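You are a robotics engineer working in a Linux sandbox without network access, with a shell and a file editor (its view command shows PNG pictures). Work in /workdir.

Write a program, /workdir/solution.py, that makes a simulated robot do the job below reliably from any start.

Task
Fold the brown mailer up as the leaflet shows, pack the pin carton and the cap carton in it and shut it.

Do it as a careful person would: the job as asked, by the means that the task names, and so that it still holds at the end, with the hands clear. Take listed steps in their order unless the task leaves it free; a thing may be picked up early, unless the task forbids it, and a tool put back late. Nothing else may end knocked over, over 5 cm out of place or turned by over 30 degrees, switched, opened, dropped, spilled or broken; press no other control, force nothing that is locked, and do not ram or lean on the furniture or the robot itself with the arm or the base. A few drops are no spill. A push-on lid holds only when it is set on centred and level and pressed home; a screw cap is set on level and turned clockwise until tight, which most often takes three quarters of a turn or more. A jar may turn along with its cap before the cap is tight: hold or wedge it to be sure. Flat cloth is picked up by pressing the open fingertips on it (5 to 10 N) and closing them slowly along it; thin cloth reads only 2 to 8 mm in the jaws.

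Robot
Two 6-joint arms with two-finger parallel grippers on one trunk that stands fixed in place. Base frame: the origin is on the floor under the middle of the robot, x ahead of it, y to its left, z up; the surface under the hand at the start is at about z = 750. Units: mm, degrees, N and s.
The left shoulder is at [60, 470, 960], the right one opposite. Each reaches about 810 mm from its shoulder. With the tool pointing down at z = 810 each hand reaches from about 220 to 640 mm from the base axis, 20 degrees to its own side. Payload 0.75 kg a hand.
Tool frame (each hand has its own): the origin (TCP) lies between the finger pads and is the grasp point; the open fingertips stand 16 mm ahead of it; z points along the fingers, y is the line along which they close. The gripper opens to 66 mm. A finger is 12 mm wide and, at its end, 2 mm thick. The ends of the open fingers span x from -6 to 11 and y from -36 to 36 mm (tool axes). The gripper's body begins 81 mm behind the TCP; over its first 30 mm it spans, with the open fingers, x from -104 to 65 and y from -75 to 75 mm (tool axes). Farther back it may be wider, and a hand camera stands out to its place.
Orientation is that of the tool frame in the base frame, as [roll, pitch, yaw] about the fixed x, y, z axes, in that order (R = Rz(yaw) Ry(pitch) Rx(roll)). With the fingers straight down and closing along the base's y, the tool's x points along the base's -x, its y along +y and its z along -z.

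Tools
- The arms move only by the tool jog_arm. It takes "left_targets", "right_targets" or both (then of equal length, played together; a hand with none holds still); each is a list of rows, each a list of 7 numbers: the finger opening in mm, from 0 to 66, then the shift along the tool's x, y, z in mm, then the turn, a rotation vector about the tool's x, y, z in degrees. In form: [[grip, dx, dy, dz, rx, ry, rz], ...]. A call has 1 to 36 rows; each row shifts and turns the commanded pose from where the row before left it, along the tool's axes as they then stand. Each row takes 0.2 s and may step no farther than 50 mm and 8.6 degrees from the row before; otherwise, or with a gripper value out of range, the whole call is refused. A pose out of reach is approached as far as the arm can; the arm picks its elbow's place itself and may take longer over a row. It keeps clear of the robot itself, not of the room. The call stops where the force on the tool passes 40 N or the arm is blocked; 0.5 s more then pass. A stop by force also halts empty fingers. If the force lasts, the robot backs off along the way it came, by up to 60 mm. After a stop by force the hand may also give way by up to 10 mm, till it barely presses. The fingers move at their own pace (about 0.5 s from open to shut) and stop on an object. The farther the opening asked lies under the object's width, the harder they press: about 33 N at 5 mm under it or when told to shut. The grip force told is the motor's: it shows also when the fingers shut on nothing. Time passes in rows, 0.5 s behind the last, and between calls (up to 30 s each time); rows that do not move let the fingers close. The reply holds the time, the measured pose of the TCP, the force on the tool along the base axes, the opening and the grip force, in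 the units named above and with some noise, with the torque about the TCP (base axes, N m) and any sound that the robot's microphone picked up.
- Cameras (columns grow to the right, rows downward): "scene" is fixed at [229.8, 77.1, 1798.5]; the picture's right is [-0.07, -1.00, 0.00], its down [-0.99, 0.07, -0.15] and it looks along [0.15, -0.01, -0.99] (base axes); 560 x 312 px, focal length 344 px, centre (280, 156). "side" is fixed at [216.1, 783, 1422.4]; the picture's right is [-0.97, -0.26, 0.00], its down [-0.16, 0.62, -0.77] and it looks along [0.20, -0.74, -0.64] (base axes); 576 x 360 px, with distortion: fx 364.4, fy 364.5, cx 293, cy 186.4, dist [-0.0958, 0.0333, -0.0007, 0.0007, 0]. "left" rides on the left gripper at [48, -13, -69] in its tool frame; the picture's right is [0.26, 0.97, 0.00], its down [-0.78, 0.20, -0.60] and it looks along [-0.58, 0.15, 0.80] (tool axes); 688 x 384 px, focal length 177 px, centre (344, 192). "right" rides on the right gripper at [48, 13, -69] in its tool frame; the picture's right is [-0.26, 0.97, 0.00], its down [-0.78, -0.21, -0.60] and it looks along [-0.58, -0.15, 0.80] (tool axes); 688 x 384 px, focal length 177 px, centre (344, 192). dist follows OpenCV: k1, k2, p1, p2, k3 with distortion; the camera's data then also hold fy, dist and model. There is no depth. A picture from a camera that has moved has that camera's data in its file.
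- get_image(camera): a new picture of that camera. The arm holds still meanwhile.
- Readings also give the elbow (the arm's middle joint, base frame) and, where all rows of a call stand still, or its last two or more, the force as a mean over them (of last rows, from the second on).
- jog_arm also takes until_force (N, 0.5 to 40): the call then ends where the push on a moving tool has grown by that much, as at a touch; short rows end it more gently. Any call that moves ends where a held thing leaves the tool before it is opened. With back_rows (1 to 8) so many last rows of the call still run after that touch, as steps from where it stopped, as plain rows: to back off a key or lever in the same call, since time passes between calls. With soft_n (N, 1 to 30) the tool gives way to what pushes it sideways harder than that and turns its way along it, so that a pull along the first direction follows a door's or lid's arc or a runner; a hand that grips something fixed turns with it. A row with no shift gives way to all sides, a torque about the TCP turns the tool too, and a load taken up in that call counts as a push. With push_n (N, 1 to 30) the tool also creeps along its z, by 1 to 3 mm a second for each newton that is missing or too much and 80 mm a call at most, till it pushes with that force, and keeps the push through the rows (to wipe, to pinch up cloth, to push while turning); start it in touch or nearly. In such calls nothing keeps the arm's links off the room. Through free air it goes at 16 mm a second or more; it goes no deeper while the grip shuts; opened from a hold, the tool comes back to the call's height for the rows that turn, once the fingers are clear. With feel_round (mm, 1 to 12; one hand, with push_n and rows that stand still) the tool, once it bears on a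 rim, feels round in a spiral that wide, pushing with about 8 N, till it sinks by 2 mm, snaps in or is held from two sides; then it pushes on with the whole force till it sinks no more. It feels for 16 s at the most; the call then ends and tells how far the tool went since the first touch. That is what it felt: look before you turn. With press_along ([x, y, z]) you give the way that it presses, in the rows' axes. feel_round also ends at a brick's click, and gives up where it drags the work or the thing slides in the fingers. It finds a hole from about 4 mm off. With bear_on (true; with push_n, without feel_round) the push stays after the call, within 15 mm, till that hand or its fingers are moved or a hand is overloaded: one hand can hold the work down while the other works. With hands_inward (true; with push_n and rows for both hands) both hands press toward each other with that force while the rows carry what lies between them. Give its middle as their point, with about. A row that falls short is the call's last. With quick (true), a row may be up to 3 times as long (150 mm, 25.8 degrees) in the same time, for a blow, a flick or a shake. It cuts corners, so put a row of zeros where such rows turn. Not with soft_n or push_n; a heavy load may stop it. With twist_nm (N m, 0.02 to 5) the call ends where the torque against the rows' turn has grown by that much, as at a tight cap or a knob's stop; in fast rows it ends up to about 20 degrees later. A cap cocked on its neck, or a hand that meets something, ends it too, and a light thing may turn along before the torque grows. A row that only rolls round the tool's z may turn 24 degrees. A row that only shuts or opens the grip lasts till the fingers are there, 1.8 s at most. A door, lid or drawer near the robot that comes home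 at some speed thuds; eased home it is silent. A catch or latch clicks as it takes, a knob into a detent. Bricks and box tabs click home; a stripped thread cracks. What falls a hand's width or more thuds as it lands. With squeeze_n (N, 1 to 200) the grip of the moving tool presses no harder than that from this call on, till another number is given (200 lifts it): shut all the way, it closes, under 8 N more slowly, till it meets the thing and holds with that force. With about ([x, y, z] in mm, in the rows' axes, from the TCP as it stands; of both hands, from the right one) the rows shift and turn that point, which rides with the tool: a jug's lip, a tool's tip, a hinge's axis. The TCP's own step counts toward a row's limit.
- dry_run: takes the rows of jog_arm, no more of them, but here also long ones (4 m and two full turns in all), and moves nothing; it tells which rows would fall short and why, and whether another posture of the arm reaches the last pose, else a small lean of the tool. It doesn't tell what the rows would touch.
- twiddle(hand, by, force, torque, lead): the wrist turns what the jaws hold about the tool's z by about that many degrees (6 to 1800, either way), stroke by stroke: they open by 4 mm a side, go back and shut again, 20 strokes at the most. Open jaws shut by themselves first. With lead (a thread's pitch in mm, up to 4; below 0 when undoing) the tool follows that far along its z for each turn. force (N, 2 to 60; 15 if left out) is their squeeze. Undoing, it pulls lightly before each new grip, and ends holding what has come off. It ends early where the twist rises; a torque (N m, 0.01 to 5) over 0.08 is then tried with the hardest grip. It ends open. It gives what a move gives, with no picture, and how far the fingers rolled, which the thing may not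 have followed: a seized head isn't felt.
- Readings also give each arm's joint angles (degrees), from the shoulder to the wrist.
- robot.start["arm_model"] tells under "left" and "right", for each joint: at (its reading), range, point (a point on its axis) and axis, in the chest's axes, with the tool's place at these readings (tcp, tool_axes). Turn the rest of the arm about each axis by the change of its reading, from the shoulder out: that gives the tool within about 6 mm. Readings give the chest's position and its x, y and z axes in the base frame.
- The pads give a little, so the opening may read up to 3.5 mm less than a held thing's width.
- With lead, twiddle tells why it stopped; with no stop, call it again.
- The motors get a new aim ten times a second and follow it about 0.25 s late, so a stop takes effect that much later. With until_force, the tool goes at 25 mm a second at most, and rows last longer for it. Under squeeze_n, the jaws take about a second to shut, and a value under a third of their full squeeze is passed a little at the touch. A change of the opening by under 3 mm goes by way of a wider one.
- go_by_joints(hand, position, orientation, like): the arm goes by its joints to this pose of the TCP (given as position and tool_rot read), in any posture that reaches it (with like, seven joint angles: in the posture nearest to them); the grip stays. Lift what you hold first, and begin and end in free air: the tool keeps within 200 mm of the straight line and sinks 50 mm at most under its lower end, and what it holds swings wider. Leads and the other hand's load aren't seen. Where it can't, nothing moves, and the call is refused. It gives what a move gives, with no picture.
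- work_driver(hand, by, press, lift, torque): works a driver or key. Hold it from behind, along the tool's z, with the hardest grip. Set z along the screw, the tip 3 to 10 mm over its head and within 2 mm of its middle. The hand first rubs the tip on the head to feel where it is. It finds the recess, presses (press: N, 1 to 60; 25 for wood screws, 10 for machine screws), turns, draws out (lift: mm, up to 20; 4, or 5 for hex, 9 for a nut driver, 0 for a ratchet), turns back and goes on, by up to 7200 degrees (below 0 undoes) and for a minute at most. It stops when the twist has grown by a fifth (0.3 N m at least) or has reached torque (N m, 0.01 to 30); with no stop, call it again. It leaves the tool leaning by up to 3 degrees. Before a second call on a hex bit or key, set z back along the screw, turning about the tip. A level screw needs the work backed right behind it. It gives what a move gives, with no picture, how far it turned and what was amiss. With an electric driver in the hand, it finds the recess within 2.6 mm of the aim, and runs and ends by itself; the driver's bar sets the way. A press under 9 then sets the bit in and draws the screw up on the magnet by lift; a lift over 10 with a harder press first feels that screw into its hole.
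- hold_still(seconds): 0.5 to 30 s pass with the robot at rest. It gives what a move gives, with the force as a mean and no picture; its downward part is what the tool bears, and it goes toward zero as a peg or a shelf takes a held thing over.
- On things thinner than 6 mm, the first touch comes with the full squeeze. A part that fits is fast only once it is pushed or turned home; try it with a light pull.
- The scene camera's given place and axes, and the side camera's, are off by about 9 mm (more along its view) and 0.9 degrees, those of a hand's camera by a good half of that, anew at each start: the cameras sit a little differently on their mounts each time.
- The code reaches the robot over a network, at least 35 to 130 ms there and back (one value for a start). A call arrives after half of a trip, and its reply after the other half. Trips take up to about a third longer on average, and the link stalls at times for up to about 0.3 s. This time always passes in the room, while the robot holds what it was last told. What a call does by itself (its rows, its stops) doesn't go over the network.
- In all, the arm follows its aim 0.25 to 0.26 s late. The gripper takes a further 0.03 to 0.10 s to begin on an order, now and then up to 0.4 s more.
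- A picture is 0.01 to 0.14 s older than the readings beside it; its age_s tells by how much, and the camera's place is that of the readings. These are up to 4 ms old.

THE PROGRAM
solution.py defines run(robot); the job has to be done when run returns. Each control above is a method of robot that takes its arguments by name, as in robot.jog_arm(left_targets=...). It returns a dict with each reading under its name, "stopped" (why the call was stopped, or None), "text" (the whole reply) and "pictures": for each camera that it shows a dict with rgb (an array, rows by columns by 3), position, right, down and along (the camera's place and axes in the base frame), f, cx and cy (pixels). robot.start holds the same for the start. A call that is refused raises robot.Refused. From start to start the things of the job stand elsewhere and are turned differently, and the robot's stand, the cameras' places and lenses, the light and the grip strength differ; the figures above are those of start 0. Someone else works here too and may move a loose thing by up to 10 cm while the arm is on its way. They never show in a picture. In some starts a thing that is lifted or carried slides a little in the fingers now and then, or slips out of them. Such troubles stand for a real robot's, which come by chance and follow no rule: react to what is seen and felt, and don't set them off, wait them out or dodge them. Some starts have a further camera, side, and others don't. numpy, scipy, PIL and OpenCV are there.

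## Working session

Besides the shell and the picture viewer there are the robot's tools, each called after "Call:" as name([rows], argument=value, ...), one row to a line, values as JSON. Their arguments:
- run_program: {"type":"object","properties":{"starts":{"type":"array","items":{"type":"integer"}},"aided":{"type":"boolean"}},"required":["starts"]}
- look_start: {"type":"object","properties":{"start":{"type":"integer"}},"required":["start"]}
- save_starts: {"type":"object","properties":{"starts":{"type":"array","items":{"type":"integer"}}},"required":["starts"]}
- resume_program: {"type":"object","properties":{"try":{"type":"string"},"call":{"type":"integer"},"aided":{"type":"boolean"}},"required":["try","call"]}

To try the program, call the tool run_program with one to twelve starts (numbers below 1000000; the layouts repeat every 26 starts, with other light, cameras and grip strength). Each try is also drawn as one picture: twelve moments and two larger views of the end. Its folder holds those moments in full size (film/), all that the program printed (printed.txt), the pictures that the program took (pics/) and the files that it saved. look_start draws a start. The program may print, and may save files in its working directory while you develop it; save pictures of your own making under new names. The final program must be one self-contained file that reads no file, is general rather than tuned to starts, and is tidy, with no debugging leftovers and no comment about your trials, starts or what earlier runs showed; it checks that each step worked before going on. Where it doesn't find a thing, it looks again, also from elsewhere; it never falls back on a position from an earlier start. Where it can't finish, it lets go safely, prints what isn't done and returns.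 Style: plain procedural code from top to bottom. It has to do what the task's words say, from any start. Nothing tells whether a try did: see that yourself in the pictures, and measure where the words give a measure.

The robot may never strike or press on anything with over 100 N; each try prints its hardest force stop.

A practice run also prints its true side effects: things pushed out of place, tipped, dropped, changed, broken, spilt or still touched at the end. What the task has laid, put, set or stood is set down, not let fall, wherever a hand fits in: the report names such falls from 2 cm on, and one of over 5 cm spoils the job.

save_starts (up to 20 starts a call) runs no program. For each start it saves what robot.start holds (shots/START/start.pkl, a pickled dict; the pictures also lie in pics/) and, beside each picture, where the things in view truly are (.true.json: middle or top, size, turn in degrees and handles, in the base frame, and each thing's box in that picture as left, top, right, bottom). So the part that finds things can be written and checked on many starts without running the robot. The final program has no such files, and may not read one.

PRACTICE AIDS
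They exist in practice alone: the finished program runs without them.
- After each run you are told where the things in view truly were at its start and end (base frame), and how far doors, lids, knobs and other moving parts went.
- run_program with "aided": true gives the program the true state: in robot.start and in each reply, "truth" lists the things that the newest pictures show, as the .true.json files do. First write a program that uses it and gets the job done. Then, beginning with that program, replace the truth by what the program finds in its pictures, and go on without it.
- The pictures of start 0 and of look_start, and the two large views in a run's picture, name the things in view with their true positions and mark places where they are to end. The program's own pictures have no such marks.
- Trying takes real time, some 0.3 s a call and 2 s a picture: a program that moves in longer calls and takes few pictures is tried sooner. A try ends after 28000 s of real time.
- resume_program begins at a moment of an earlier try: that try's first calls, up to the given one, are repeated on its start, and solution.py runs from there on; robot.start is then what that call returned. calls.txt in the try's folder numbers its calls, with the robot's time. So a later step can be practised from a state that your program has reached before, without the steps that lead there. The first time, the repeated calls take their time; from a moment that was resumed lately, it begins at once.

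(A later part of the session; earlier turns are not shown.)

Call:
run_program(starts=[1,3,5,7,10,12,24,29,33,36,38,46], aided=true)

```text
start 1: the program ran to its end; ended at 1221 s after 491 calls; force stops 0; side effects: none; picture: runs/075_start1/film.png
truly, at the start (base frame, mm): brown mailer middle [306.0, 10.0, 751.0], turned -125.0 degrees; pin carton middle [358.0, 284.0, 758.0], turned 51.0 degrees; brown mailer inside top [309.0, 8.0, 753.0], turned -125.0 degrees; cap carton middle [309.0, -301.0, 759.0], turned -175.0 degrees; brown mailer right lid wing middle [381.0, -163.0, 751.0], turned to 0.0 degrees (shut 90.0, open 0.0); brown mailer right back ear middle [310.0, -124.0, 751.0], turned to 0.0 degrees (shut 90.0, open 0.0); brown mailer lid middle [437.0, -82.0, 751.0], turned to -0.0 degrees (shut 90.0, open 0.0); brown mailer back wall middle [372.0, -37.0, 751.0], turned to -0.0 degrees (shut 90.0, open 0.0); brown mailer tuck flap middle [500.0, -125.0, 751.0], turned to -0.0 degrees (shut 90.0, open 0.0); brown mailer right outer wall middle [238.0, -87.0, 751.0], turned to -0.0 degrees (shut 90.0, open 0.0); brown mailer right wall top middle [220.0, -114.0, 751.0], turned to -0.0 degrees (shut 90.0, open 0.0); brown mailer left lid wing middle [494.0, -1.0, 751.0], turned to 0.0 degrees (shut 90.0, open 0.0); brown mailer right inner wall middle [201.0, -140.0, 751.0], turned to -0.0 degrees (shut 90.0, open 0.0); brown mailer left back ear middle [433.0, 52.0, 751.0], turned to 0.0 degrees (shut 90.0, open 0.0); brown mailer right front ear middle [179.0, -33.0, 751.0], turned to -0.0 degrees (shut 90.0, open 0.0); brown mailer front wall middle [240.0, 56.0, 751.0], turned to 0.0 degrees (shut 90.0, open 0.0)
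truly, at the end (base frame, mm): brown mailer middle [372.0, 5.0, 751.0], turned -92.0 degrees; pin carton middle [543.0, 305.0, 758.0], turned 40.0 degrees; brown mailer inside top [376.0, 5.0, 753.0], turned -92.0 degrees; cap carton middle [467.0, -315.0, 759.0], turned 140.0 degrees; green plug middle [295.0, -555.0, 757.0], turned -90.0 degrees; red plug middle [367.0, -555.0, 757.0], turned -90.0 degrees; white plug middle [331.0, -633.0, 757.0], turned -90.0 degrees; black plug middle [439.0, -553.0, 757.0], turned -90.0 degrees; blue plug middle [403.0, -635.0, 757.0], turned -90.0 degrees; yellow plug middle [475.0, -635.0, 757.0], turned -90.0 degrees; brown mailer right wall top middle [368.0, -120.0, 801.0], turned to 34.9 degrees (shut 90.0, open 0.0)
truly, parts that move: brown mailer right lid wing turns from 90 (shut) to 0 (open) degrees: 0 at the start, -9.9 to 44.5 on the way, 1.2 at the end; brown mailer right back ear turns from 90 (shut) to 0 (open) degrees: 0 at the start, -42.1 to 142.7 on the way, 86.6 at the end; brown mailer lid turns from 90 (shut) to 0 (open) degrees: -0 at the start, -4.2 to 1.6 on the way, 0.1 at the end; brown mailer back wall turns from 90 (shut) to 0 (open) degrees: -0 at the start, -0.1 to 151.8 on the way, 90.4 at the end; brown mailer tuck flap turns from 90 (shut) to 0 (open) degrees: -0 at the start, -0 to 0.2 on the way, 0.1 at the end; brown mailer right outer wall turns from 90 (shut) to 0 (open) degrees: -0 at the start, -1.5 to 90.5 on the way, 51 at the end; brown mailer right wall top turns from 90 (shut) to 0 (open) degrees: -0 at the start, -0.5 to 62.2 on the way, 34.9 at the end; brown mailer left lid wing turns from 90 (shut) to 0 (open) degrees: 0 at the start, 0 to 0.6 on the way, 0.3 at the end
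SUMMARY step 8 t 1221.3 real 1803 ['8:its tab did not click home', '8:its tab did not click home', '8:its tab did not click home'] [-1 6 1 y0] Rtop=35

start 3: the program ran to its end; ended at 1150 s after 461 calls; force stops 0; side effects: none; picture: runs/075_start3/film.png
truly, at the start (base frame, mm): brown mailer middle [359.0, -51.0, 751.0], turned -94.0 degrees; pin carton middle [306.0, 294.0, 758.0], turned 57.0 degrees; brown mailer inside top [363.0, -51.0, 753.0], turned -94.0 degrees; cap carton middle [465.0, -283.0, 759.0], turned 7.0 degrees; brown mailer left wall top middle [368.0, 99.0, 751.0], turned to -0.0 degrees (shut 90.0, open 0.0); brown mailer right wall top middle [349.0, -202.0, 751.0], turned to -0.0 degrees (shut 90.0, open 0.0); brown mailer left inner wall middle [370.0, 131.0, 751.0], turned to -0.0 degrees (shut 90.0, open 0.0); brown mailer left outer wall middle [366.0, 67.0, 751.0], turned to -0.0 degrees (shut 90.0, open 0.0); brown mailer right inner wall middle [347.0, -234.0, 751.0], turned to -0.0 degrees (shut 90.0, open 0.0); brown mailer right outer wall middle [351.0, -169.0, 751.0], turned to -0.0 degrees (shut 90.0, open 0.0); brown mailer left front ear middle [286.0, 61.0, 751.0], turned to -0.0 degrees (shut 90.0, open 0.0); brown mailer right back ear middle [431.0, -163.0, 751.0], turned to 0.0 degrees (shut 90.0, open 0.0); brown mailer right front ear middle [273.0, -153.0, 751.0], turned to -0.0 degrees (shut 90.0, open 0.0); brown mailer left back ear middle [445.0, 51.0, 751.0], turned to 0.0 degrees (shut 90.0, open 0.0); brown mailer front wall middle [278.0, -46.0, 751.0], turned to 0.0 degrees (shut 90.0, open 0.0); brown mailer right lid wing middle [513.0, -160.0, 751.0], turned to 0.0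 degrees (shut 90.0, open 0.0)
truly, at the end (base frame, mm): brown mailer middle [378.0, -4.0, 751.0], turned -92.0 degrees; pin carton middle [475.0, 315.0, 758.0], turned 13.0 degrees; brown mailer inside top [382.0, -4.0, 753.0], turned -92.0 degrees; cap carton middle [467.0, -322.0, 759.0], turned -40.0 degrees; green plug middle [295.0, -555.0, 757.0], turned -90.0 degrees; red plug middle [367.0, -555.0, 757.0], turned -90.0 degrees; white plug middle [331.0, -633.0, 757.0], turned -90.0 degrees; black plug middle [439.0, -553.0, 757.0], turned -90.0 degrees; blue plug middle [403.0, -635.0, 757.0], turned -90.0 degrees; yellow plug middle [475.0, -635.0, 757.0], turned -90.0 degrees; brown mailer right wall top middle [373.0, -129.0, 801.0], turned to 37.1 degrees (shut 90.0, open 0.0)
truly, parts that move: brown mailer left wall top turns from 90 (shut) to 0 (open) degrees: -0 at the start, -0 to 98.4 on the way, 93.8 at the end; brown mailer right wall top turns from 90 (shut) to 0 (open) degrees: -0 at the start, -0.8 to 67.1 on the way, 37.1 at the end; brown mailer left inner wall turns from 90 (shut) to 0 (open) degrees: -0 at the start, -0 to 112.9 on the way, 85.5 at the end; brown mailer left outer wall turns from 90 (shut) to 0 (open) degrees: -0 at the start, -0.1 to 90.4 on the way, 89.5 at the end; brown mailer right inner wall turns from 90 (shut) to 0 (open) degrees: -0 at the start, -0.4 to 139.4 on the way, 80.6 at the end; brown mailer right outer wall turns from 90 (shut) to 0 (open) degrees: -0 at the start, -1.5 to 90.5 on the way, 51.4 at the end; brown mailer left front ear turns from 90 (shut) to 0 (open) degrees: -0 at the start, -13.2 to 144.1 on the way, 89.4 at the end; brown mailer right back ear turns from 90 (shut) to 0 (open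) degrees: 0 at the start, -30.5 to 144.2 on the way, 85 at the end
SUMMARY step 8 t 1149.8 real 1730 ['8:its tab did not click home', '8:its tab did not click home', '8:its tab did not click home'] [2 -3 1 y0] Rtop=37

start 5: the program ran to its end; ended at 1150 s after 462 calls; force stops 0; side effects: none; picture: runs/075_start5/film.png
truly, at the start (base frame, mm): brown mailer middle [347.0, 13.0, 751.0], turned -97.0 degrees; pin carton middle [307.0, 330.0, 758.0], turned -135.0 degrees; brown mailer inside top [351.0, 13.0, 753.0], turned -97.0 degrees; cap carton middle [402.0, -326.0, 759.0], turned 80.0 degrees; brown mailer right inner wall middle [324.0, -168.0, 751.0], turned to -0.0 degrees (shut 90.0, open 0.0); brown mailer right wall top middle [328.0, -136.0, 751.0], turned to -0.0 degrees (shut 90.0, open 0.0); brown mailer left outer wall middle [363.0, 130.0, 751.0], turned to -0.0 degrees (shut 90.0, open 0.0); brown mailer right back ear middle [412.0, -103.0, 751.0], turned to 0.0 degrees (shut 90.0, open 0.0); brown mailer left front ear middle [282.0, 130.0, 751.0], turned to -0.0 degrees (shut 90.0, open 0.0); brown mailer right outer wall middle [332.0, -104.0, 751.0], turned to -0.0 degrees (shut 90.0, open 0.0); brown mailer left wall top middle [367.0, 163.0, 751.0], turned to -0.0 degrees (shut 90.0, open 0.0); brown mailer left inner wall middle [371.0, 195.0, 751.0], turned to -0.0 degrees (shut 90.0, open 0.0); brown mailer left back ear middle [440.0, 110.0, 751.0], turned to 0.0 degrees (shut 90.0, open 0.0); brown mailer right lid wing middle [494.0, -105.0, 751.0], turned to 0.0 degrees (shut 90.0, open 0.0); brown mailer front wall middle [267.0, 24.0, 751.0], turned to 0.0 degrees (shut 90.0, open 0.0); brown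 mailer right front ear middle [255.0, -83.0, 751.0], turned to -0.0 degrees (shut 90.0, open 0.0)
truly, at the end (base frame, mm): brown mailer middle [378.0, 3.0, 751.0], turned -93.0 degrees; pin carton middle [466.0, 322.0, 758.0], turned -141.0 degrees; brown mailer inside top [382.0, 3.0, 753.0], turned -93.0 degrees; cap carton middle [467.0, -329.0, 759.0], turned 140.0 degrees; green plug middle [295.0, -505.0, 757.0], turned -90.0 degrees; red plug middle [367.0, -505.0, 757.0], turned -90.0 degrees; white plug middle [331.0, -583.0, 757.0], turned -90.0 degrees; blue plug middle [403.0, -585.0, 757.0], turned -90.0 degrees; black plug middle [439.0, -503.0, 757.0], turned -90.0 degrees; yellow plug middle [475.0, -585.0, 757.0], turned -90.0 degrees; brown mailer right inner wall middle [371.0, -137.0, 792.0], turned to 45.8 degrees (shut 90.0, open 0.0); brown mailer right wall top middle [370.0, -145.0, 762.0], turned to 56.2 degrees (shut 90.0, open 0.0)
truly, parts that move: brown mailer right inner wall turns from 90 (shut) to 0 (open) degrees: -0 at the start, -0.3 to 69.9 on the way, 45.8 at the end; brown mailer right wall top turns from 90 (shut) to 0 (open) degrees: -0 at the start, -0.3 to 106.7 on the way, 56.2 at the end; brown mailer left outer wall turns from 90 (shut) to 0 (open) degrees: -0 at the start, -0.1 to 90.4 on the way, 89.5 at the end; brown mailer right back ear turns from 90 (shut) to 0 (open) degrees: 0 at the start, -33.3 to 143.6 on the way, 84.6 at the end; brown mailer left front ear turns from 90 (shut) to 0 (open) degrees: -0 at the start, -10.9 to 147.1 on the way, 89.4 at the end; brown mailer right outer wall turns from 90 (shut) to 0 (open) degrees: -0 at the start, -1.5 to 17 on the way, 7.5 at the end; brown mailer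 left wall top turns from 90 (shut) to 0 (open) degrees: -0 at the start, -0 to 98.4 on the way, 92.8 at the end; brown mailer left inner wall turns from 90 (shut) to 0 (open) degrees: -0 at the start, -0.1 to 119 on the way, 86.5 at the end
SUMMARY step 8 t 1150.4 real 1687 ['8:its tab did not click home', '8:its tab did not click home', '8:its tab did not click home'] [-1 1 1 y1] Rin=46 Rtop=56

start 7: the program ran to its end; ended at 891 s after 365 calls; force stops 0; side effects: sample mailer front is still touched; picture: runs/075_start7/film.png
truly, at the start (base frame, mm): brown mailer middle [321.0, -55.0, 751.0], turned -124.0 degrees; pin carton middle [410.0, 285.0, 758.0], turned 26.0 degrees; brown mailer inside top [324.0, -57.0, 753.0], turned -124.0 degrees; cap carton middle [319.0, -334.0, 759.0], turned -172.0 degrees; brown mailer right lid wing middle [399.0, -226.0, 751.0], turned to 0.0 degrees (shut 90.0, open 0.0); brown mailer right back ear middle [327.0, -188.0, 751.0], turned to 0.0 degrees (shut 90.0, open 0.0); brown mailer lid middle [454.0, -145.0, 751.0], turned to -0.0 degrees (shut 90.0, open 0.0); brown mailer back wall middle [388.0, -100.0, 751.0], turned to -0.0 degrees (shut 90.0, open 0.0); brown mailer tuck flap middle [517.0, -187.0, 751.0], turned to -0.0 degrees (shut 90.0, open 0.0); brown mailer right outer wall middle [255.0, -152.0, 751.0], turned to -0.0 degrees (shut 90.0, open 0.0); brown mailer right wall top middle [236.0, -179.0, 751.0], turned to -0.0 degrees (shut 90.0, open 0.0); brown mailer right inner wall middle [219.0, -206.0, 751.0], turned to -0.0 degrees (shut 90.0, open 0.0); brown mailer left front ear middle [315.0, 79.0, 751.0], turned to -0.0 degrees (shut 90.0, open 0.0); brown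 mailer left lid wing middle [509.0, -63.0, 751.0], turned to 0.0 degrees (shut 90.0, open 0.0); brown mailer front wall middle [254.0, -9.0, 751.0], turned to 0.0 degrees (shut 90.0, open 0.0); brown mailer left back ear middle [447.0, -10.0, 751.0], turned to 0.0 degrees (shut 90.0, open 0.0)
truly, at the end (base frame, mm): brown mailer middle [373.0, 4.0, 751.0], turned -91.0 degrees; pin carton middle [539.0, 307.0, 758.0], turned 41.0 degrees; brown mailer inside top [377.0, 4.0, 753.0], turned -91.0 degrees; cap carton middle [468.0, -323.0, 759.0], turned 141.0 degrees; brown mailer front wall middle [321.0, 5.0, 781.0], turned to 88.6 degrees (shut 90.0, open 0.0); brown mailer left front ear middle [345.0, 89.0, 780.0], turned to 89.4 degrees (shut 90.0, open 0.0); brown mailer right lid wing middle [425.0, -96.0, 861.0], turned to -0.5 degrees (shut 90.0, open 0.0); brown mailer left inner wall middle [375.0, 85.0, 782.0], turned to 87.9 degrees (shut 90.0, open 0.0); brown mailer left outer wall middle [375.0, 92.0, 781.0], turned to 89.5 degrees (shut 90.0, open 0.0); brown mailer left wall top middle [375.0, 89.0, 810.0], turned to 91.4 degrees (shut 90.0, open 0.0); brown mailer right wall top middle [371.0, -82.0, 810.0], turned to 94.1 degrees (shut 90.0, open 0.0); brown mailer left back ear middle [405.0, 88.0, 780.0], turned to 89.4 degrees (shut 90.0, open 0.0); brown mailer right outer wall middle [371.0, -85.0, 781.0], turned to 89.5 degrees (shut 90.0, open 0.0); brown mailer right inner wall middle [371.0, -78.0, 781.0], turned to 85.2 degrees (shut 90.0, open 0.0); brown mailer right front ear middle [341.0, -81.0, 780.0], turned to 89.4 degrees (shut 90.0, open 0.0); brown mailer back wall middle [425.0, 2.0, 781.0], turned to 88.1 degrees (shut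 90.0, open 0.0)
truly, parts that move: brown mailer right lid wing turns from 90 (shut) to 0 (open) degrees: 0 at the start, -11.1 to 60.9 on the way, -0.5 at the end; brown mailer right back ear turns from 90 (shut) to 0 (open) degrees: 0 at the start, -35 to 140.8 on the way, 89.5 at the end; brown mailer lid turns from 90 (shut) to 0 (open) degrees: -0 at the start, -4.1 to 1.2 on the way, 0.4 at the end; brown mailer back wall turns from 90 (shut) to 0 (open) degrees: -0 at the start, -0.1 to 149.9 on the way, 88.1 at the end; brown mailer tuck flap turns from 90 (shut) to 0 (open) degrees: -0 at the start, -0 to 0.2 on the way, 0.1 at the end; brown mailer right outer wall turns from 90 (shut) to 0 (open) degrees: -0 at the start, -1.5 to 90.4 on the way, 89.5 at the end; brown mailer right wall top turns from 90 (shut) to 0 (open) degrees: -0 at the start, -0.3 to 98.6 on the way, 94.1 at the end; brown mailer right inner wall turns from 90 (shut) to 0 (open) degrees: -0 at the start, -0.1 to 113 on the way, 85.2 at the end
SUMMARY step 8 t 890.9 real 1316  [-3 5 1 y1] Lbe=89 Lfe=89 Lin=88 Lout=90 Ltop=91 Rfe=89 Rin=85 Rout=90 Rtop=94 b=88 f=89

start 10: the program ran to its end; ended at 1137 s after 465 calls; force stops 0; side effects: none; picture: runs/075_start10/film.png
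truly, at the start (base frame, mm): brown mailer middle [361.0, 147.0, 751.0], turned -116.0 degrees; pin carton middle [364.0, 397.0, 758.0], turned 87.0 degrees; brown mailer inside top [365.0, 146.0, 753.0], turned -116.0 degrees; cap carton middle [528.0, -188.0, 759.0], turned -79.0 degrees; blue plug middle [403.0, -535.0, 757.0], turned -90.0 degrees; white plug middle [331.0, -533.0, 757.0], turned -90.0 degrees; yellow plug middle [475.0, -535.0, 757.0], turned -90.0 degrees; red plug middle [367.0, -455.0, 757.0], turned -90.0 degrees; black plug middle [439.0, -453.0, 757.0], turned -90.0 degrees; green plug middle [295.0, -455.0, 757.0], turned -90.0 degrees; brown mailer left front ear middle [337.0, 279.0, 751.0], turned to -0.0 degrees (shut 90.0, open 0.0); brown mailer left wall top middle [428.0, 283.0, 751.0], turned to -0.0 degrees (shut 90.0, open 0.0); brown mailer left inner wall middle [442.0, 312.0, 751.0], turned to -0.0 degrees (shut 90.0, open 0.0); brown mailer left outer wall middle [413.0, 253.0, 751.0], turned to -0.0 degrees (shut 90.0, open 0.0); brown mailer front wall middle [289.0, 183.0, 751.0], turned to 0.0 degrees (shut 90.0, open 0.0); brown mailer left back ear middle [480.0, 209.0, 751.0], turned to 0.0 degrees (shut 90.0, open 0.0)
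truly, at the end (base frame, mm): brown mailer middle [373.0, 4.0, 751.0], turned -91.0 degrees; pin carton middle [485.0, 388.0, 758.0], turned 40.0 degrees; brown mailer inside top [377.0, 4.0, 753.0], turned -91.0 degrees; cap carton middle [494.0, -320.0, 759.0], turned -40.0 degrees; white plug middle [331.0, -533.0, 757.0], turned -90.0 degrees; green plug middle [295.0, -455.0, 757.0], turned -90.0 degrees; red plug middle [367.0, -455.0, 757.0], turned -90.0 degrees; blue plug middle [403.0, -535.0, 757.0], turned -90.0 degrees; black plug middle [439.0, -453.0, 757.0], turned -90.0 degrees; yellow plug middle [475.0, -535.0, 757.0], turned -90.0 degrees
truly, parts that move: brown mailer left front ear turns from 90 (shut) to 0 (open) degrees: -0 at the start, -12.6 to 145.7 on the way, 89.4 at the end; brown mailer left wall top turns from 90 (shut) to 0 (open) degrees: -0 at the start, -0 to 98.4 on the way, 94.1 at the end; brown mailer left inner wall turns from 90 (shut) to 0 (open) degrees: -0 at the start, -0.1 to 109.5 on the way, 85.2 at the end; brown mailer left outer wall turns from 90 (shut) to 0 (open) degrees: -0 at the start, -0.1 to 90.4 on the way, 89.5 at the end; brown mailer front wall turns from 90 (shut) to 0 (open) degrees: 0 at the start, 0 to 140.9 on the way, 89.6 at the end; brown mailer left back ear turns from 90 (shut) to 0 (open) degrees: 0 at the start, -41.4 to 146.7 on the way, 89.4 at the end; brown mailer right outer wall turns from 90 (shut) to 0 (open) degrees: -0 at the start, -1.6 to 90.5 on the way, 51.1 at the end; brown mailer right wall top turns from 90 (shut) to 0 (open) degrees: -0 at the start, -0.9 to 61.8 on the way, 34.9 at the end
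SUMMARY step 8 t 1137.2 real 1745 ['8:its tab did not click home', '8:its tab did not click home', '8:its tab did not click home'] [-1 2 1 y0]

start 12: the program ran to its end; ended at 1158 s after 474 calls; force stops 0; side effects: none; picture: runs/075_start12/film.png
truly, at the start (base frame, mm): brown mailer middle [326.0, -7.0, 751.0], turned -70.0 degrees; pin carton middle [315.0, 318.0, 758.0], turned 84.0 degrees; brown mailer inside top [330.0, -5.0, 753.0], turned -70.0 degrees; cap carton middle [348.0, -275.0, 759.0], turned 25.0 degrees; brown mailer right wall top middle [377.0, -149.0, 751.0], turned to -0.0 degrees (shut 90.0, open 0.0); brown mailer right inner wall middle [388.0, -179.0, 751.0], turned to -0.0 degrees (shut 90.0, open 0.0); brown mailer right outer wall middle [366.0, -118.0, 751.0], turned to -0.0 degrees (shut 90.0, open 0.0); brown mailer right back ear middle [437.0, -81.0, 751.0], turned to 0.0 degrees (shut 90.0, open 0.0); brown mailer right front ear middle [288.0, -135.0, 751.0], turned to -0.0 degrees (shut 90.0, open 0.0); brown mailer right lid wing middle [510.0, -45.0, 751.0], turned to 0.0 degrees (shut 90.0, open 0.0); brown mailer back wall middle [402.0, 21.0, 751.0], turned to -0.0 degrees (shut 90.0, open 0.0); brown mailer front wall middle [250.0, -34.0, 751.0], turned to 0.0 degrees (shut 90.0, open 0.0); brown mailer lid middle [477.0, 48.0, 751.0], turned to -0.0 degrees (shut 90.0, open 0.0); brown mailer left wall top middle [275.0, 135.0, 751.0], turned to -0.0 degrees (shut 90.0, open 0.0); brown mailer left inner wall middle [264.0, 165.0, 751.0], turned to -0.0 degrees (shut 90.0, open 0.0); brown mailer left outer wall middle [286.0, 104.0, 751.0], turned to -0.0 degrees (shut 90.0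, open 0.0)
truly, at the end (base frame, mm): brown mailer middle [383.0, 9.0, 751.0], turned -92.0 degrees; pin carton middle [470.0, 326.0, 758.0], turned 40.0 degrees; brown mailer inside top [387.0, 9.0, 753.0], turned -92.0 degrees; cap carton middle [471.0, -314.0, 759.0], turned -40.0 degrees; green plug middle [295.0, -555.0, 757.0], turned -90.0 degrees; red plug middle [367.0, -555.0, 757.0], turned -90.0 degrees; white plug middle [331.0, -633.0, 757.0], turned -90.0 degrees; black plug middle [439.0, -553.0, 757.0], turned -90.0 degrees; blue plug middle [403.0, -635.0, 757.0], turned -90.0 degrees; yellow plug middle [475.0, -635.0, 757.0], turned -90.0 degrees
truly, parts that move: brown mailer right wall top turns from 90 (shut) to 0 (open) degrees: -0 at the start, -0.7 to 61.6 on the way, 34.8 at the end; brown mailer right inner wall turns from 90 (shut) to 0 (open) degrees: -0 at the start, -0.3 to 137 on the way, 79.6 at the end; brown mailer right outer wall turns from 90 (shut) to 0 (open) degrees: -0 at the start, -1.5 to 90.5 on the way, 51.3 at the end; brown mailer right back ear turns from 90 (shut) to 0 (open) degrees: 0 at the start, -34.1 to 146.9 on the way, 86.7 at the end; brown mailer right front ear turns from 90 (shut) to 0 (open) degrees: -0 at the start, -14.5 to 145.3 on the way, 85.7 at the end; brown mailer right lid wing turns from 90 (shut) to 0 (open) degrees: 0 at the start, -11 to 44.6 on the way, -0.1 at the end; brown mailer back wall turns from 90 (shut) to 0 (open) degrees: -0 at the start, -0 to 149.7 on the way, 88.5 at the end; brown mailer front wall turns from 90 (shut) to 0 (open) degrees: 0 at the start, 0 to 141.8 on the way, 89.3 at the end
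SUMMARY step 8 t 1157.5 real 1736 ['8:its tab did not click home', '8:its tab did not click home', '8:its tab did not click home'] [-2 5 1 y0]

start 24: the program ran to its end; ended at 891 s after 357 calls; force stops 0; side effects: sample mailer front is still touched; picture: runs/075_start24/film.png
truly, at the start (base frame, mm): brown mailer middle [346.0, 37.0, 751.0], turned -116.0 degrees; pin carton middle [424.0, 312.0, 758.0], turned -14.0 degrees; brown mailer inside top [349.0, 35.0, 753.0], turned -116.0 degrees; cap carton middle [383.0, -277.0, 759.0], turned -119.0 degrees; brown mailer right wall top middle [281.0, -99.0, 751.0], turned to -0.0 degrees (shut 90.0, open 0.0); brown mailer right inner wall middle [267.0, -128.0, 751.0], turned to -0.0 degrees (shut 90.0, open 0.0); brown mailer right back ear middle [371.0, -94.0, 751.0], turned to 0.0 degrees (shut 90.0, open 0.0); brown mailer right outer wall middle [295.0, -70.0, 751.0], turned to -0.0 degrees (shut 90.0, open 0.0); brown mailer right lid wing middle [448.0, -121.0, 751.0], turned to 0.0 degrees (shut 90.0, open 0.0); brown mailer right front ear middle [228.0, -26.0, 751.0], turned to -0.0 degrees (shut 90.0, open 0.0); brown mailer back wall middle [419.0, 2.0, 751.0], turned to -0.0 degrees (shut 90.0, open 0.0); brown mailer lid middle [490.0, -32.0, 751.0], turned to -0.0 degrees (shut 90.0, open 0.0); brown mailer left front ear middle [320.0, 168.0, 751.0], turned to -0.0 degrees (shut 90.0, open 0.0); brown mailer left inner wall middle [424.0, 202.0, 751.0], turned to -0.0 degrees (shut 90.0, open 0.0); brown mailer left wall top middle [411.0, 173.0, 751.0], turned to -0.0 degrees (shut 90.0, open 0.0); brown mailer left outer wall middle [396.0, 143.0, 751.0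], turned to -0.0 degrees (shut 90.0, open 0.0)
truly, at the end (base frame, mm): brown mailer middle [381.0, 3.0, 752.0], turned -89.0 degrees; pin carton middle [467.0, 324.0, 758.0], turned 40.0 degrees; brown mailer inside top [385.0, 3.0, 753.0], turned -89.0 degrees; cap carton middle [467.0, -317.0, 759.0], turned -40.0 degrees; brown mailer front wall middle [328.0, 1.0, 781.0], turned to 88.4 degrees (shut 90.0, open 0.0); brown mailer left front ear middle [349.0, 87.0, 780.0], turned to 89.4 degrees (shut 90.0, open 0.0); brown mailer left inner wall middle [379.0, 84.0, 781.0], turned to 85.0 degrees (shut 90.0, open 0.0); brown mailer right lid wing middle [437.0, -95.0, 861.0], turned to -0.9 degrees (shut 90.0, open 0.0); brown mailer left outer wall middle [379.0, 91.0, 781.0], turned to 89.5 degrees (shut 90.0, open 0.0); brown mailer left wall top middle [379.0, 88.0, 810.0], turned to 94.3 degrees (shut 90.0, open 0.0); brown mailer right wall top middle [383.0, -83.0, 810.0], turned to 94.8 degrees (shut 90.0, open 0.0); brown mailer left back ear middle [408.0, 88.0, 780.0], turned to 89.4 degrees (shut 90.0, open 0.0); brown mailer right outer wall middle [383.0, -86.0, 781.0], turned to 89.5 degrees (shut 90.0, open 0.0); brown mailer right inner wall middle [383.0, -79.0, 781.0], turned to 84.7 degrees (shut 90.0, open 0.0); brown mailer back wall middle [433.0, 4.0, 781.0], turned to 88.7 degrees (shut 90.0, open 0.0); brown mailer right front ear middle [353.0, -83.0, 780.0], turned to 89.4 degrees (shut 90.0, open 0.0)
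truly, parts that move: brown mailer right wall top turns from 90 (shut) to 0 (open) degrees: -0 at the start, -0.9 to 98.3 on the way, 94.8 at the end; brown mailer right inner wall turns from 90 (shut) to 0 (open) degrees: -0 at the start, -0.4 to 111.2 on the way, 84.7 at the end; brown mailer right back ear turns from 90 (shut) to 0 (open) degrees: 0 at the start, -53.2 to 143.2 on the way, 89.4 at the end; brown mailer right outer wall turns from 90 (shut) to 0 (open) degrees: -0 at the start, -1.4 to 90.4 on the way, 89.5 at the end; brown mailer right lid wing turns from 90 (shut) to 0 (open) degrees: 0 at the start, -11.2 to 44.4 on the way, -0.9 at the end; brown mailer right front ear turns from 90 (shut) to 0 (open) degrees: -0 at the start, -14 to 143.2 on the way, 89.4 at the end; brown mailer back wall turns from 90 (shut) to 0 (open) degrees: -0 at the start, -0.1 to 154.8 on the way, 88.7 at the end; brown mailer lid turns from 90 (shut) to 0 (open) degrees: -0 at the start, -3.1 to 1 on the way, 0.2 at the end
SUMMARY step 8 t 890.7 real 1272  [-4 0 2 y0] Lbe=89 Lfe=89 Lin=85 Lout=90 Ltop=94 Rfe=89 Rin=85 Rout=90 Rtop=95 b=89 f=88

start 29: the program ran to its end; ended at 1152 s after 461 calls; force stops 0; side effects: none; picture: runs/075_start29/film.png
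truly, at the start (base frame, mm): brown mailer middle [359.0, -51.0, 751.0], turned -94.0 degrees; pin carton middle [306.0, 294.0, 758.0], turned 57.0 degrees; brown mailer inside top [363.0, -51.0, 753.0], turned -94.0 degrees; cap carton middle [465.0, -283.0, 759.0], turned 7.0 degrees; brown mailer right inner wall middle [347.0, -234.0, 751.0], turned to -0.0 degrees (shut 90.0, open 0.0); brown mailer right wall top middle [349.0, -202.0, 751.0], turned to -0.0 degrees (shut 90.0, open 0.0); brown mailer right outer wall middle [351.0, -169.0, 751.0], turned to -0.0 degrees (shut 90.0, open 0.0); brown mailer right front ear middle [273.0, -153.0, 751.0], turned to -0.0 degrees (shut 90.0, open 0.0); brown mailer right back ear middle [431.0, -163.0, 751.0], turned to 0.0 degrees (shut 90.0, open 0.0); brown mailer right lid wing middle [513.0, -160.0, 751.0], turned to 0.0 degrees (shut 90.0, open 0.0); brown mailer front wall middle [278.0, -46.0, 751.0], turned to 0.0 degrees (shut 90.0, open 0.0); brown mailer back wall middle [440.0, -56.0, 751.0], turned to -0.0 degrees (shut 90.0, open 0.0); brown mailer left wall top middle [368.0, 99.0, 751.0], turned to -0.0 degrees (shut 90.0, open 0.0); brown mailer left inner wall middle [370.0, 131.0, 751.0], turned to -0.0 degrees (shut 90.0, open 0.0); brown mailer left outer wall middle [366.0, 67.0, 751.0], turned to -0.0 degrees (shut 90.0, open 0.0); brown mailer left front ear middle [286.0, 61.0, 751.0], turned to -0.0 degrees (shut 90.0, open 0.0)
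truly, at the end (base frame, mm): brown mailer middle [372.0, -3.0, 751.0], turned -94.0 degrees; pin carton middle [477.0, 312.0, 758.0], turned 14.0 degrees; brown mailer inside top [376.0, -3.0, 753.0], turned -94.0 degrees; cap carton middle [466.0, -321.0, 759.0], turned -40.0 degrees; green plug middle [295.0, -555.0, 757.0], turned -90.0 degrees; red plug middle [367.0, -555.0, 757.0], turned -90.0 degrees; white plug middle [331.0, -633.0, 757.0], turned -90.0 degrees; black plug middle [439.0, -553.0, 757.0], turned -90.0 degrees; blue plug middle [403.0, -635.0, 757.0], turned -90.0 degrees; yellow plug middle [475.0, -635.0, 757.0], turned -90.0 degrees; brown mailer right wall top middle [364.0, -128.0, 801.0], turned to 35.3 degrees (shut 90.0, open 0.0)
truly, parts that move: brown mailer right inner wall turns from 90 (shut) to 0 (open) degrees: -0 at the start, -0.4 to 138.6 on the way, 78.4 at the end; brown mailer right wall top turns from 90 (shut) to 0 (open) degrees: -0 at the start, -0.8 to 63 on the way, 35.3 at the end; brown mailer right outer wall turns from 90 (shut) to 0 (open) degrees: -0 at the start, -1.4 to 90.6 on the way, 51.1 at the end; brown mailer right front ear turns from 90 (shut) to 0 (open) degrees: -0 at the start, -11.7 to 142.7 on the way, 85.8 at the end; brown mailer right back ear turns from 90 (shut) to 0 (open) degrees: 0 at the start, -32.3 to 144.2 on the way, 85.2 at the end; brown mailer right lid wing turns from 90 (shut) to 0 (open) degrees: 0 at the start, -11.6 to 44.6 on the way, -1.5 at the end; brown mailer front wall turns from 90 (shut) to 0 (open) degrees: 0 at the start, 0 to 140.5 on the way, 89.4 at the end; brown mailer back wall turns from 90 (shut) to 0 (open) degrees: -0 at the start, -0.1 to 149.3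 on the way, 88.7 at the end
SUMMARY step 8 t 1152.3 real 1788 ['8:its tab did not click home', '8:its tab did not click home', '8:its tab did not click home'] [0 -1 1 y0] Rtop=35

start 33: the program ran to its end; ended at 894 s after 371 calls; force stops 0; side effects: sample mailer front is still touched; picture: runs/075_start33/film.png
truly, at the start (base frame, mm): brown mailer middle [321.0, -55.0, 751.0], turned -124.0 degrees; pin carton middle [410.0, 285.0, 758.0], turned 26.0 degrees; brown mailer inside top [324.0, -57.0, 753.0], turned -124.0 degrees; cap carton middle [319.0, -334.0, 759.0], turned -172.0 degrees; brown mailer left front ear middle [315.0, 79.0, 751.0], turned to -0.0 degrees (shut 90.0, open 0.0); brown mailer right back ear middle [327.0, -188.0, 751.0], turned to 0.0 degrees (shut 90.0, open 0.0); brown mailer right lid wing middle [399.0, -226.0, 751.0], turned to 0.0 degrees (shut 90.0, open 0.0); brown mailer left wall top middle [406.0, 70.0, 751.0], turned to -0.0 degrees (shut 90.0, open 0.0); brown mailer left outer wall middle [387.0, 43.0, 751.0], turned to -0.0 degrees (shut 90.0, open 0.0); brown mailer left inner wall middle [424.0, 97.0, 751.0], turned to -0.0 degrees (shut 90.0, open 0.0); brown mailer back wall middle [388.0, -100.0, 751.0], turned to -0.0 degrees (shut 90.0, open 0.0); brown mailer lid middle [454.0, -145.0, 751.0], turned to -0.0 degrees (shut 90.0, open 0.0); brown mailer right outer wall middle [255.0, -152.0, 751.0], turned to -0.0 degrees (shut 90.0, open 0.0); brown mailer front wall middle [254.0, -9.0, 751.0], turned to 0.0 degrees (shut 90.0, open 0.0); brown mailer right wall top middle [236.0, -179.0, 751.0], turned to -0.0 degrees (shut 90.0, open 0.0); brown mailer right inner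 wall middle [219.0, -206.0, 751.0], turned to -0.0 degrees (shut 90.0, open 0.0)
truly, at the end (base frame, mm): brown mailer middle [385.0, 8.0, 752.0], turned -89.0 degrees; pin carton middle [538.0, 310.0, 758.0], turned 41.0 degrees; brown mailer inside top [389.0, 8.0, 753.0], turned -89.0 degrees; cap carton middle [469.0, -324.0, 759.0], turned 140.0 degrees; brown mailer front wall middle [333.0, 6.0, 781.0], turned to 88.7 degrees (shut 90.0, open 0.0); brown mailer left front ear middle [353.0, 92.0, 780.0], turned to 89.4 degrees (shut 90.0, open 0.0); brown mailer right lid wing middle [439.0, -90.0, 861.0], turned to -2.0 degrees (shut 90.0, open 0.0); brown mailer left inner wall middle [383.0, 89.0, 781.0], turned to 84.7 degrees (shut 90.0, open 0.0); brown mailer left outer wall middle [383.0, 96.0, 781.0], turned to 89.5 degrees (shut 90.0, open 0.0); brown mailer left wall top middle [383.0, 93.0, 810.0], turned to 94.6 degrees (shut 90.0, open 0.0); brown mailer right wall top middle [387.0, -78.0, 810.0], turned to 94.5 degrees (shut 90.0, open 0.0); brown mailer left back ear middle [412.0, 93.0, 780.0], turned to 89.4 degrees (shut 90.0, open 0.0); brown mailer right outer wall middle [387.0, -81.0, 781.0], turned to 89.5 degrees (shut 90.0, open 0.0); brown mailer right inner wall middle [387.0, -74.0, 781.0], turned to 84.7 degrees (shut 90.0, open 0.0); brown mailer right back ear middle [416.0, -77.0, 780.0], turned to 89.4 degrees (shut 90.0, open 0.0); brown mailer back wall middle [437.0, 9.0, 781.0], turned to 89.5 degrees (shut 90.0, open 0.0)
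truly, parts that move: brown mailer left front ear turns from 90 (shut) to 0 (open) degrees: -0 at the start, -9.3 to 135.5 on the way, 89.4 at the end; brown mailer right back ear turns from 90 (shut) to 0 (open) degrees: 0 at the start, -37.5 to 145 on the way, 89.4 at the end; brown mailer right lid wing turns from 90 (shut) to 0 (open) degrees: 0 at the start, -11.9 to 44 on the way, -2 at the end; brown mailer left wall top turns from 90 (shut) to 0 (open) degrees: -0 at the start, -0 to 98.7 on the way, 94.6 at the end; brown mailer left outer wall turns from 90 (shut) to 0 (open) degrees: -0 at the start, -0.1 to 90.4 on the way, 89.5 at the end; brown mailer left inner wall turns from 90 (shut) to 0 (open) degrees: -0 at the start, -0 to 109.6 on the way, 84.7 at the end; brown mailer back wall turns from 90 (shut) to 0 (open) degrees: -0 at the start, -0 to 150.5 on the way, 89.5 at the end; brown mailer lid turns from 90 (shut) to 0 (open) degrees: -0 at the start, -0.5 to 2.9 on the way, 1.4 at the end
SUMMARY step 8 t 893.7 real 1331  [-4 4 2 y0] Lbe=89 Lfe=89 Lin=85 Lout=90 Ltop=95 Rbe=89 Rin=85 Rlidw=-2 Rout=90 Rtop=94 b=90 f=89

start 36: the program ran to its end; ended at 1142 s after 464 calls; force stops 0; side effects: none; picture: runs/075_start36/film.png
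truly, at the start (base frame, mm): brown mailer middle [361.0, 147.0, 751.0], turned -116.0 degrees; pin carton middle [364.0, 397.0, 758.0], turned 87.0 degrees; brown mailer inside top [365.0, 146.0, 753.0], turned -116.0 degrees; cap carton middle [528.0, -188.0, 759.0], turned -79.0 degrees; brown mailer right inner wall middle [281.0, -17.0, 751.0], turned to -0.0 degrees (shut 90.0, open 0.0); brown mailer right back ear middle [385.0, 16.0, 751.0], turned to 0.0 degrees (shut 90.0, open 0.0); brown mailer right wall top middle [295.0, 12.0, 751.0], turned to -0.0 degrees (shut 90.0, open 0.0); brown mailer right outer wall middle [309.0, 42.0, 751.0], turned to -0.0 degrees (shut 90.0, open 0.0); brown mailer right lid wing middle [462.0, -12.0, 751.0], turned to 0.0 degrees (shut 90.0, open 0.0); brown mailer right front ear middle [242.0, 86.0, 751.0], turned to -0.0 degrees (shut 90.0, open 0.0); brown mailer left inner wall middle [442.0, 312.0, 751.0], turned to -0.0 degrees (shut 90.0, open 0.0); brown mailer back wall middle [434.0, 112.0, 751.0], turned to -0.0 degrees (shut 90.0, open 0.0); brown mailer left wall top middle [428.0, 283.0, 751.0], turned to -0.0 degrees (shut 90.0, open 0.0); brown mailer left front ear middle [337.0, 279.0, 751.0], turned to -0.0 degrees (shut 90.0, open 0.0); brown mailer lid middle [505.0, 77.0, 751.0], turned to -0.0 degrees (shut 90.0, open 0.0); brown mailer left outer wall middle [413.0, 253.0, 751.0], turned to -0.0 degrees (shut 90.0, open 0.0)
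truly, at the end (base frame, mm): brown mailer middle [370.0, 1.0, 751.0], turned -94.0 degrees; pin carton middle [482.0, 388.0, 758.0], turned 40.0 degrees; brown mailer inside top [374.0, 0.0, 753.0], turned -94.0 degrees; cap carton middle [495.0, -319.0, 759.0], turned -40.0 degrees; white plug middle [331.0, -533.0, 757.0], turned -90.0 degrees; green plug middle [295.0, -455.0, 757.0], turned -90.0 degrees; red plug middle [367.0, -455.0, 757.0], turned -90.0 degrees; blue plug middle [403.0, -535.0, 757.0], turned -90.0 degrees; black plug middle [439.0, -453.0, 757.0], turned -90.0 degrees; yellow plug middle [475.0, -535.0, 757.0], turned -90.0 degrees; brown mailer right wall top middle [361.0, -124.0, 802.0], turned to 34.7 degrees (shut 90.0, open 0.0)
truly, parts that move: brown mailer right inner wall turns from 90 (shut) to 0 (open) degrees: -0 at the start, -0.5 to 136.8 on the way, 79.3 at the end; brown mailer right back ear turns from 90 (shut) to 0 (open) degrees: 0 at the start, -32.6 to 144.1 on the way, 85.1 at the end; brown mailer right wall top turns from 90 (shut) to 0 (open) degrees: -0 at the start, -0.9 to 61.3 on the way, 34.7 at the end; brown mailer right outer wall turns from 90 (shut) to 0 (open) degrees: -0 at the start, -1.6 to 90.5 on the way, 52 at the end; brown mailer right lid wing turns from 90 (shut) to 0 (open) degrees: 0 at the start, -10.8 to 43.8 on the way, -0.9 at the end; brown mailer right front ear turns from 90 (shut) to 0 (open) degrees: -0 at the start, -11 to 145.1 on the way, 85.8 at the end; brown mailer left inner wall turns from 90 (shut) to 0 (open) degrees: -0 at the start, -0 to 112.2 on the way, 85.5 at the end; brown mailer back wall turns from 90 (shut) to 0 (open) degrees: -0 at the start, -0.1 to 149.4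 on the way, 87.6 at the end
SUMMARY step 8 t 1141.8 real 1698 ['8:its tab did not click home', '8:its tab did not click home', '8:its tab did not click home'] [-1 0 1 y0] Rtop=35

start 38: the program ran to its end; ended at 1136 s after 462 calls; force stops 0; side effects: none; picture: runs/075_start38/film.png
truly, at the start (base frame, mm): brown mailer middle [326.0, -7.0, 751.0], turned -70.0 degrees; pin carton middle [315.0, 318.0, 758.0], turned 84.0 degrees; brown mailer inside top [330.0, -5.0, 753.0], turned -70.0 degrees; cap carton middle [348.0, -275.0, 759.0], turned 25.0 degrees; brown mailer left back ear middle [364.0, 121.0, 751.0], turned to 0.0 degrees (shut 90.0, open 0.0); brown mailer left lid wing middle [444.0, 140.0, 751.0], turned to 0.0 degrees (shut 90.0, open 0.0); brown mailer left wall top middle [275.0, 135.0, 751.0], turned to -0.0 degrees (shut 90.0, open 0.0); brown mailer left inner wall middle [264.0, 165.0, 751.0], turned to -0.0 degrees (shut 90.0, open 0.0); brown mailer left outer wall middle [286.0, 104.0, 751.0], turned to -0.0 degrees (shut 90.0, open 0.0); brown mailer right front ear middle [288.0, -135.0, 751.0], turned to -0.0 degrees (shut 90.0, open 0.0); brown mailer right outer wall middle [366.0, -118.0, 751.0], turned to -0.0 degrees (shut 90.0, open 0.0); brown mailer right wall top middle [377.0, -149.0, 751.0], turned to -0.0 degrees (shut 90.0, open 0.0); brown mailer right inner wall middle [388.0, -179.0, 751.0], turned to -0.0 degrees (shut 90.0, open 0.0); brown mailer back wall middle [402.0, 21.0, 751.0], turned to -0.0 degrees (shut 90.0, open 0.0); brown mailer lid middle [477.0, 48.0, 751.0], turned to -0.0 degrees (shut 90.0, open 0.0); brown mailer right back ear middle [437.0, -81.0, 751.0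], turned to 0.0 degrees (shut 90.0, open 0.0)
truly, at the end (base frame, mm): brown mailer middle [375.0, 7.0, 751.0], turned -93.0 degrees; pin carton middle [469.0, 327.0, 758.0], turned 40.0 degrees; brown mailer inside top [379.0, 7.0, 753.0], turned -93.0 degrees; cap carton middle [471.0, -314.0, 759.0], turned -40.0 degrees; green plug middle [295.0, -555.0, 757.0], turned -90.0 degrees; red plug middle [367.0, -555.0, 757.0], turned -90.0 degrees; white plug middle [331.0, -633.0, 757.0], turned -90.0 degrees; black plug middle [439.0, -553.0, 757.0], turned -90.0 degrees; blue plug middle [403.0, -635.0, 757.0], turned -90.0 degrees; yellow plug middle [475.0, -635.0, 757.0], turned -90.0 degrees; brown mailer right wall top middle [369.0, -118.0, 801.0], turned to 35.1 degrees (shut 90.0, open 0.0)
truly, parts that move: brown mailer left back ear turns from 90 (shut) to 0 (open) degrees: 0 at the start, -36.9 to 143.5 on the way, 89.4 at the end; brown mailer left lid wing turns from 90 (shut) to 0 (open) degrees: 0 at the start, 0 to 0.4 on the way, 0.2 at the end; brown mailer left wall top turns from 90 (shut) to 0 (open) degrees: -0 at the start, -0 to 98.3 on the way, 94.1 at the end; brown mailer left inner wall turns from 90 (shut) to 0 (open) degrees: -0 at the start, -0.1 to 112.7 on the way, 85.1 at the end; brown mailer left outer wall turns from 90 (shut) to 0 (open) degrees: -0 at the start, -0.1 to 90.4 on the way, 89.5 at the end; brown mailer right front ear turns from 90 (shut) to 0 (open) degrees: -0 at the start, -23 to 145.2 on the way, 85.7 at the end; brown mailer right outer wall turns from 90 (shut) to 0 (open) degrees: -0 at the start, -1.6 to 90.5 on the way, 51.1 at the end; brown mailer right wall top turns from 90 (shut) to 0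 (open) degrees: -0 at the start, -0.8 to 63.1 on the way, 35.1 at the end
SUMMARY step 8 t 1136.0 real 1775 ['8:its tab did not click home', '8:its tab did not click home', '8:its tab did not click home'] [0 4 1 y0] Rtop=35

start 46: the program ran to its end; ended at 840 s after 332 calls; force stops 0; side effects: sample mailer front is still touched; picture: runs/075_start46/film.png
truly, at the start (base frame, mm): brown mailer middle [374.0, -95.0, 751.0], turned -100.0 degrees; pin carton middle [306.0, 254.0, 758.0], turned -84.0 degrees; brown mailer inside top [377.0, -96.0, 753.0], turned -100.0 degrees; cap carton middle [452.0, -442.0, 759.0], turned 51.0 degrees; brown mailer left front ear middle [314.0, 25.0, 751.0], turned to -0.0 degrees (shut 90.0, open 0.0); brown mailer left wall top middle [400.0, 53.0, 751.0], turned to -0.0 degrees (shut 90.0, open 0.0); brown mailer left outer wall middle [394.0, 21.0, 751.0], turned to -0.0 degrees (shut 90.0, open 0.0); brown mailer left inner wall middle [406.0, 85.0, 751.0], turned to -0.0 degrees (shut 90.0, open 0.0); brown mailer right wall top middle [347.0, -244.0, 751.0], turned to -0.0 degrees (shut 90.0, open 0.0); brown mailer right outer wall middle [353.0, -211.0, 751.0], turned to -0.0 degrees (shut 90.0, open 0.0); brown mailer right inner wall middle [341.0, -275.0, 751.0], turned to -0.0 degrees (shut 90.0, open 0.0); brown mailer right front ear middle [276.0, -187.0, 751.0], turned to -0.0 degrees (shut 90.0, open 0.0); brown mailer right back ear middle [433.0, -215.0, 751.0], turned to 0.0 degrees (shut 90.0, open 0.0); brown mailer left back ear middle [471.0, -3.0, 751.0], turned to 0.0 degrees (shut 90.0, open 0.0); brown mailer front wall middle [294.0, -81.0, 751.0], turned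 to 0.0 degrees (shut 90.0, open 0.0); brown mailer back wall middle [453.0, -109.0, 751.0], turned to -0.0 degrees (shut 90.0, open 0.0)
truly, at the end (base frame, mm): brown mailer middle [381.0, -3.0, 752.0], turned -92.0 degrees; pin carton middle [555.0, 276.0, 758.0], turned -90.0 degrees; brown mailer inside top [385.0, -3.0, 753.0], turned -92.0 degrees; cap carton middle [452.0, -442.0, 759.0], turned 51.0 degrees; brown mailer front wall middle [329.0, -1.0, 781.0], turned to 89.4 degrees (shut 90.0, open 0.0); brown mailer left front ear middle [354.0, 83.0, 780.0], turned to 89.4 degrees (shut 90.0, open 0.0); brown mailer right lid wing middle [432.0, -103.0, 861.0], turned to 0.4 degrees (shut 90.0, open 0.0); brown mailer left inner wall middle [383.0, 79.0, 781.0], turned to 85.0 degrees (shut 90.0, open 0.0); brown mailer left outer wall middle [384.0, 86.0, 781.0], turned to 89.5 degrees (shut 90.0, open 0.0); brown mailer left wall top middle [383.0, 82.0, 810.0], turned to 94.3 degrees (shut 90.0, open 0.0); brown mailer right wall top middle [378.0, -88.0, 810.0], turned to 92.9 degrees (shut 90.0, open 0.0); brown mailer left back ear middle [413.0, 81.0, 780.0], turned to 89.4 degrees (shut 90.0, open 0.0); brown mailer right outer wall middle [378.0, -91.0, 781.0], turned to 89.5 degrees (shut 90.0, open 0.0); brown mailer right inner wall middle [378.0, -84.0, 782.0], turned to 86.4 degrees (shut 90.0, open 0.0); brown mailer back wall middle [433.0, -4.0, 781.0], turned to 88.3 degrees (shut 90.0, open 0.0); brown mailer right front ear middle [349.0, -87.0, 780.0], turned to 89.4 degrees (shut 90.0, open 0.0)
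truly, parts that move: brown mailer left front ear turns from 90 (shut) to 0 (open) degrees: -0 at the start, -10.5 to 137.4 on the way, 89.4 at the end; brown mailer left wall top turns from 90 (shut) to 0 (open) degrees: -0 at the start, -0 to 98.2 on the way, 94.3 at the end; brown mailer left outer wall turns from 90 (shut) to 0 (open) degrees: -0 at the start, -0.1 to 90.4 on the way, 89.5 at the end; brown mailer left inner wall turns from 90 (shut) to 0 (open) degrees: -0 at the start, -0 to 113.1 on the way, 85 at the end; brown mailer right wall top turns from 90 (shut) to 0 (open) degrees: -0 at the start, -0.2 to 98.7 on the way, 92.9 at the end; brown mailer right outer wall turns from 90 (shut) to 0 (open) degrees: -0 at the start, -1.5 to 90.4 on the way, 89.5 at the end; brown mailer right inner wall turns from 90 (shut) to 0 (open) degrees: -0 at the start, -0.1 to 108.9 on the way, 86.4 at the end; brown mailer right front ear turns from 90 (shut) to 0 (open) degrees: -0 at the start, -10.5 to 143.1 on the way, 89.4 at the end
SUMMARY step 8 t 839.9 real 1186  [-6 -1 2 y0] Lbe=89 Lfe=89 Lin=85 Lout=90 Ltop=94 Rfe=89 Rin=86 Rout=90 Rtop=93 b=88 f=89
```

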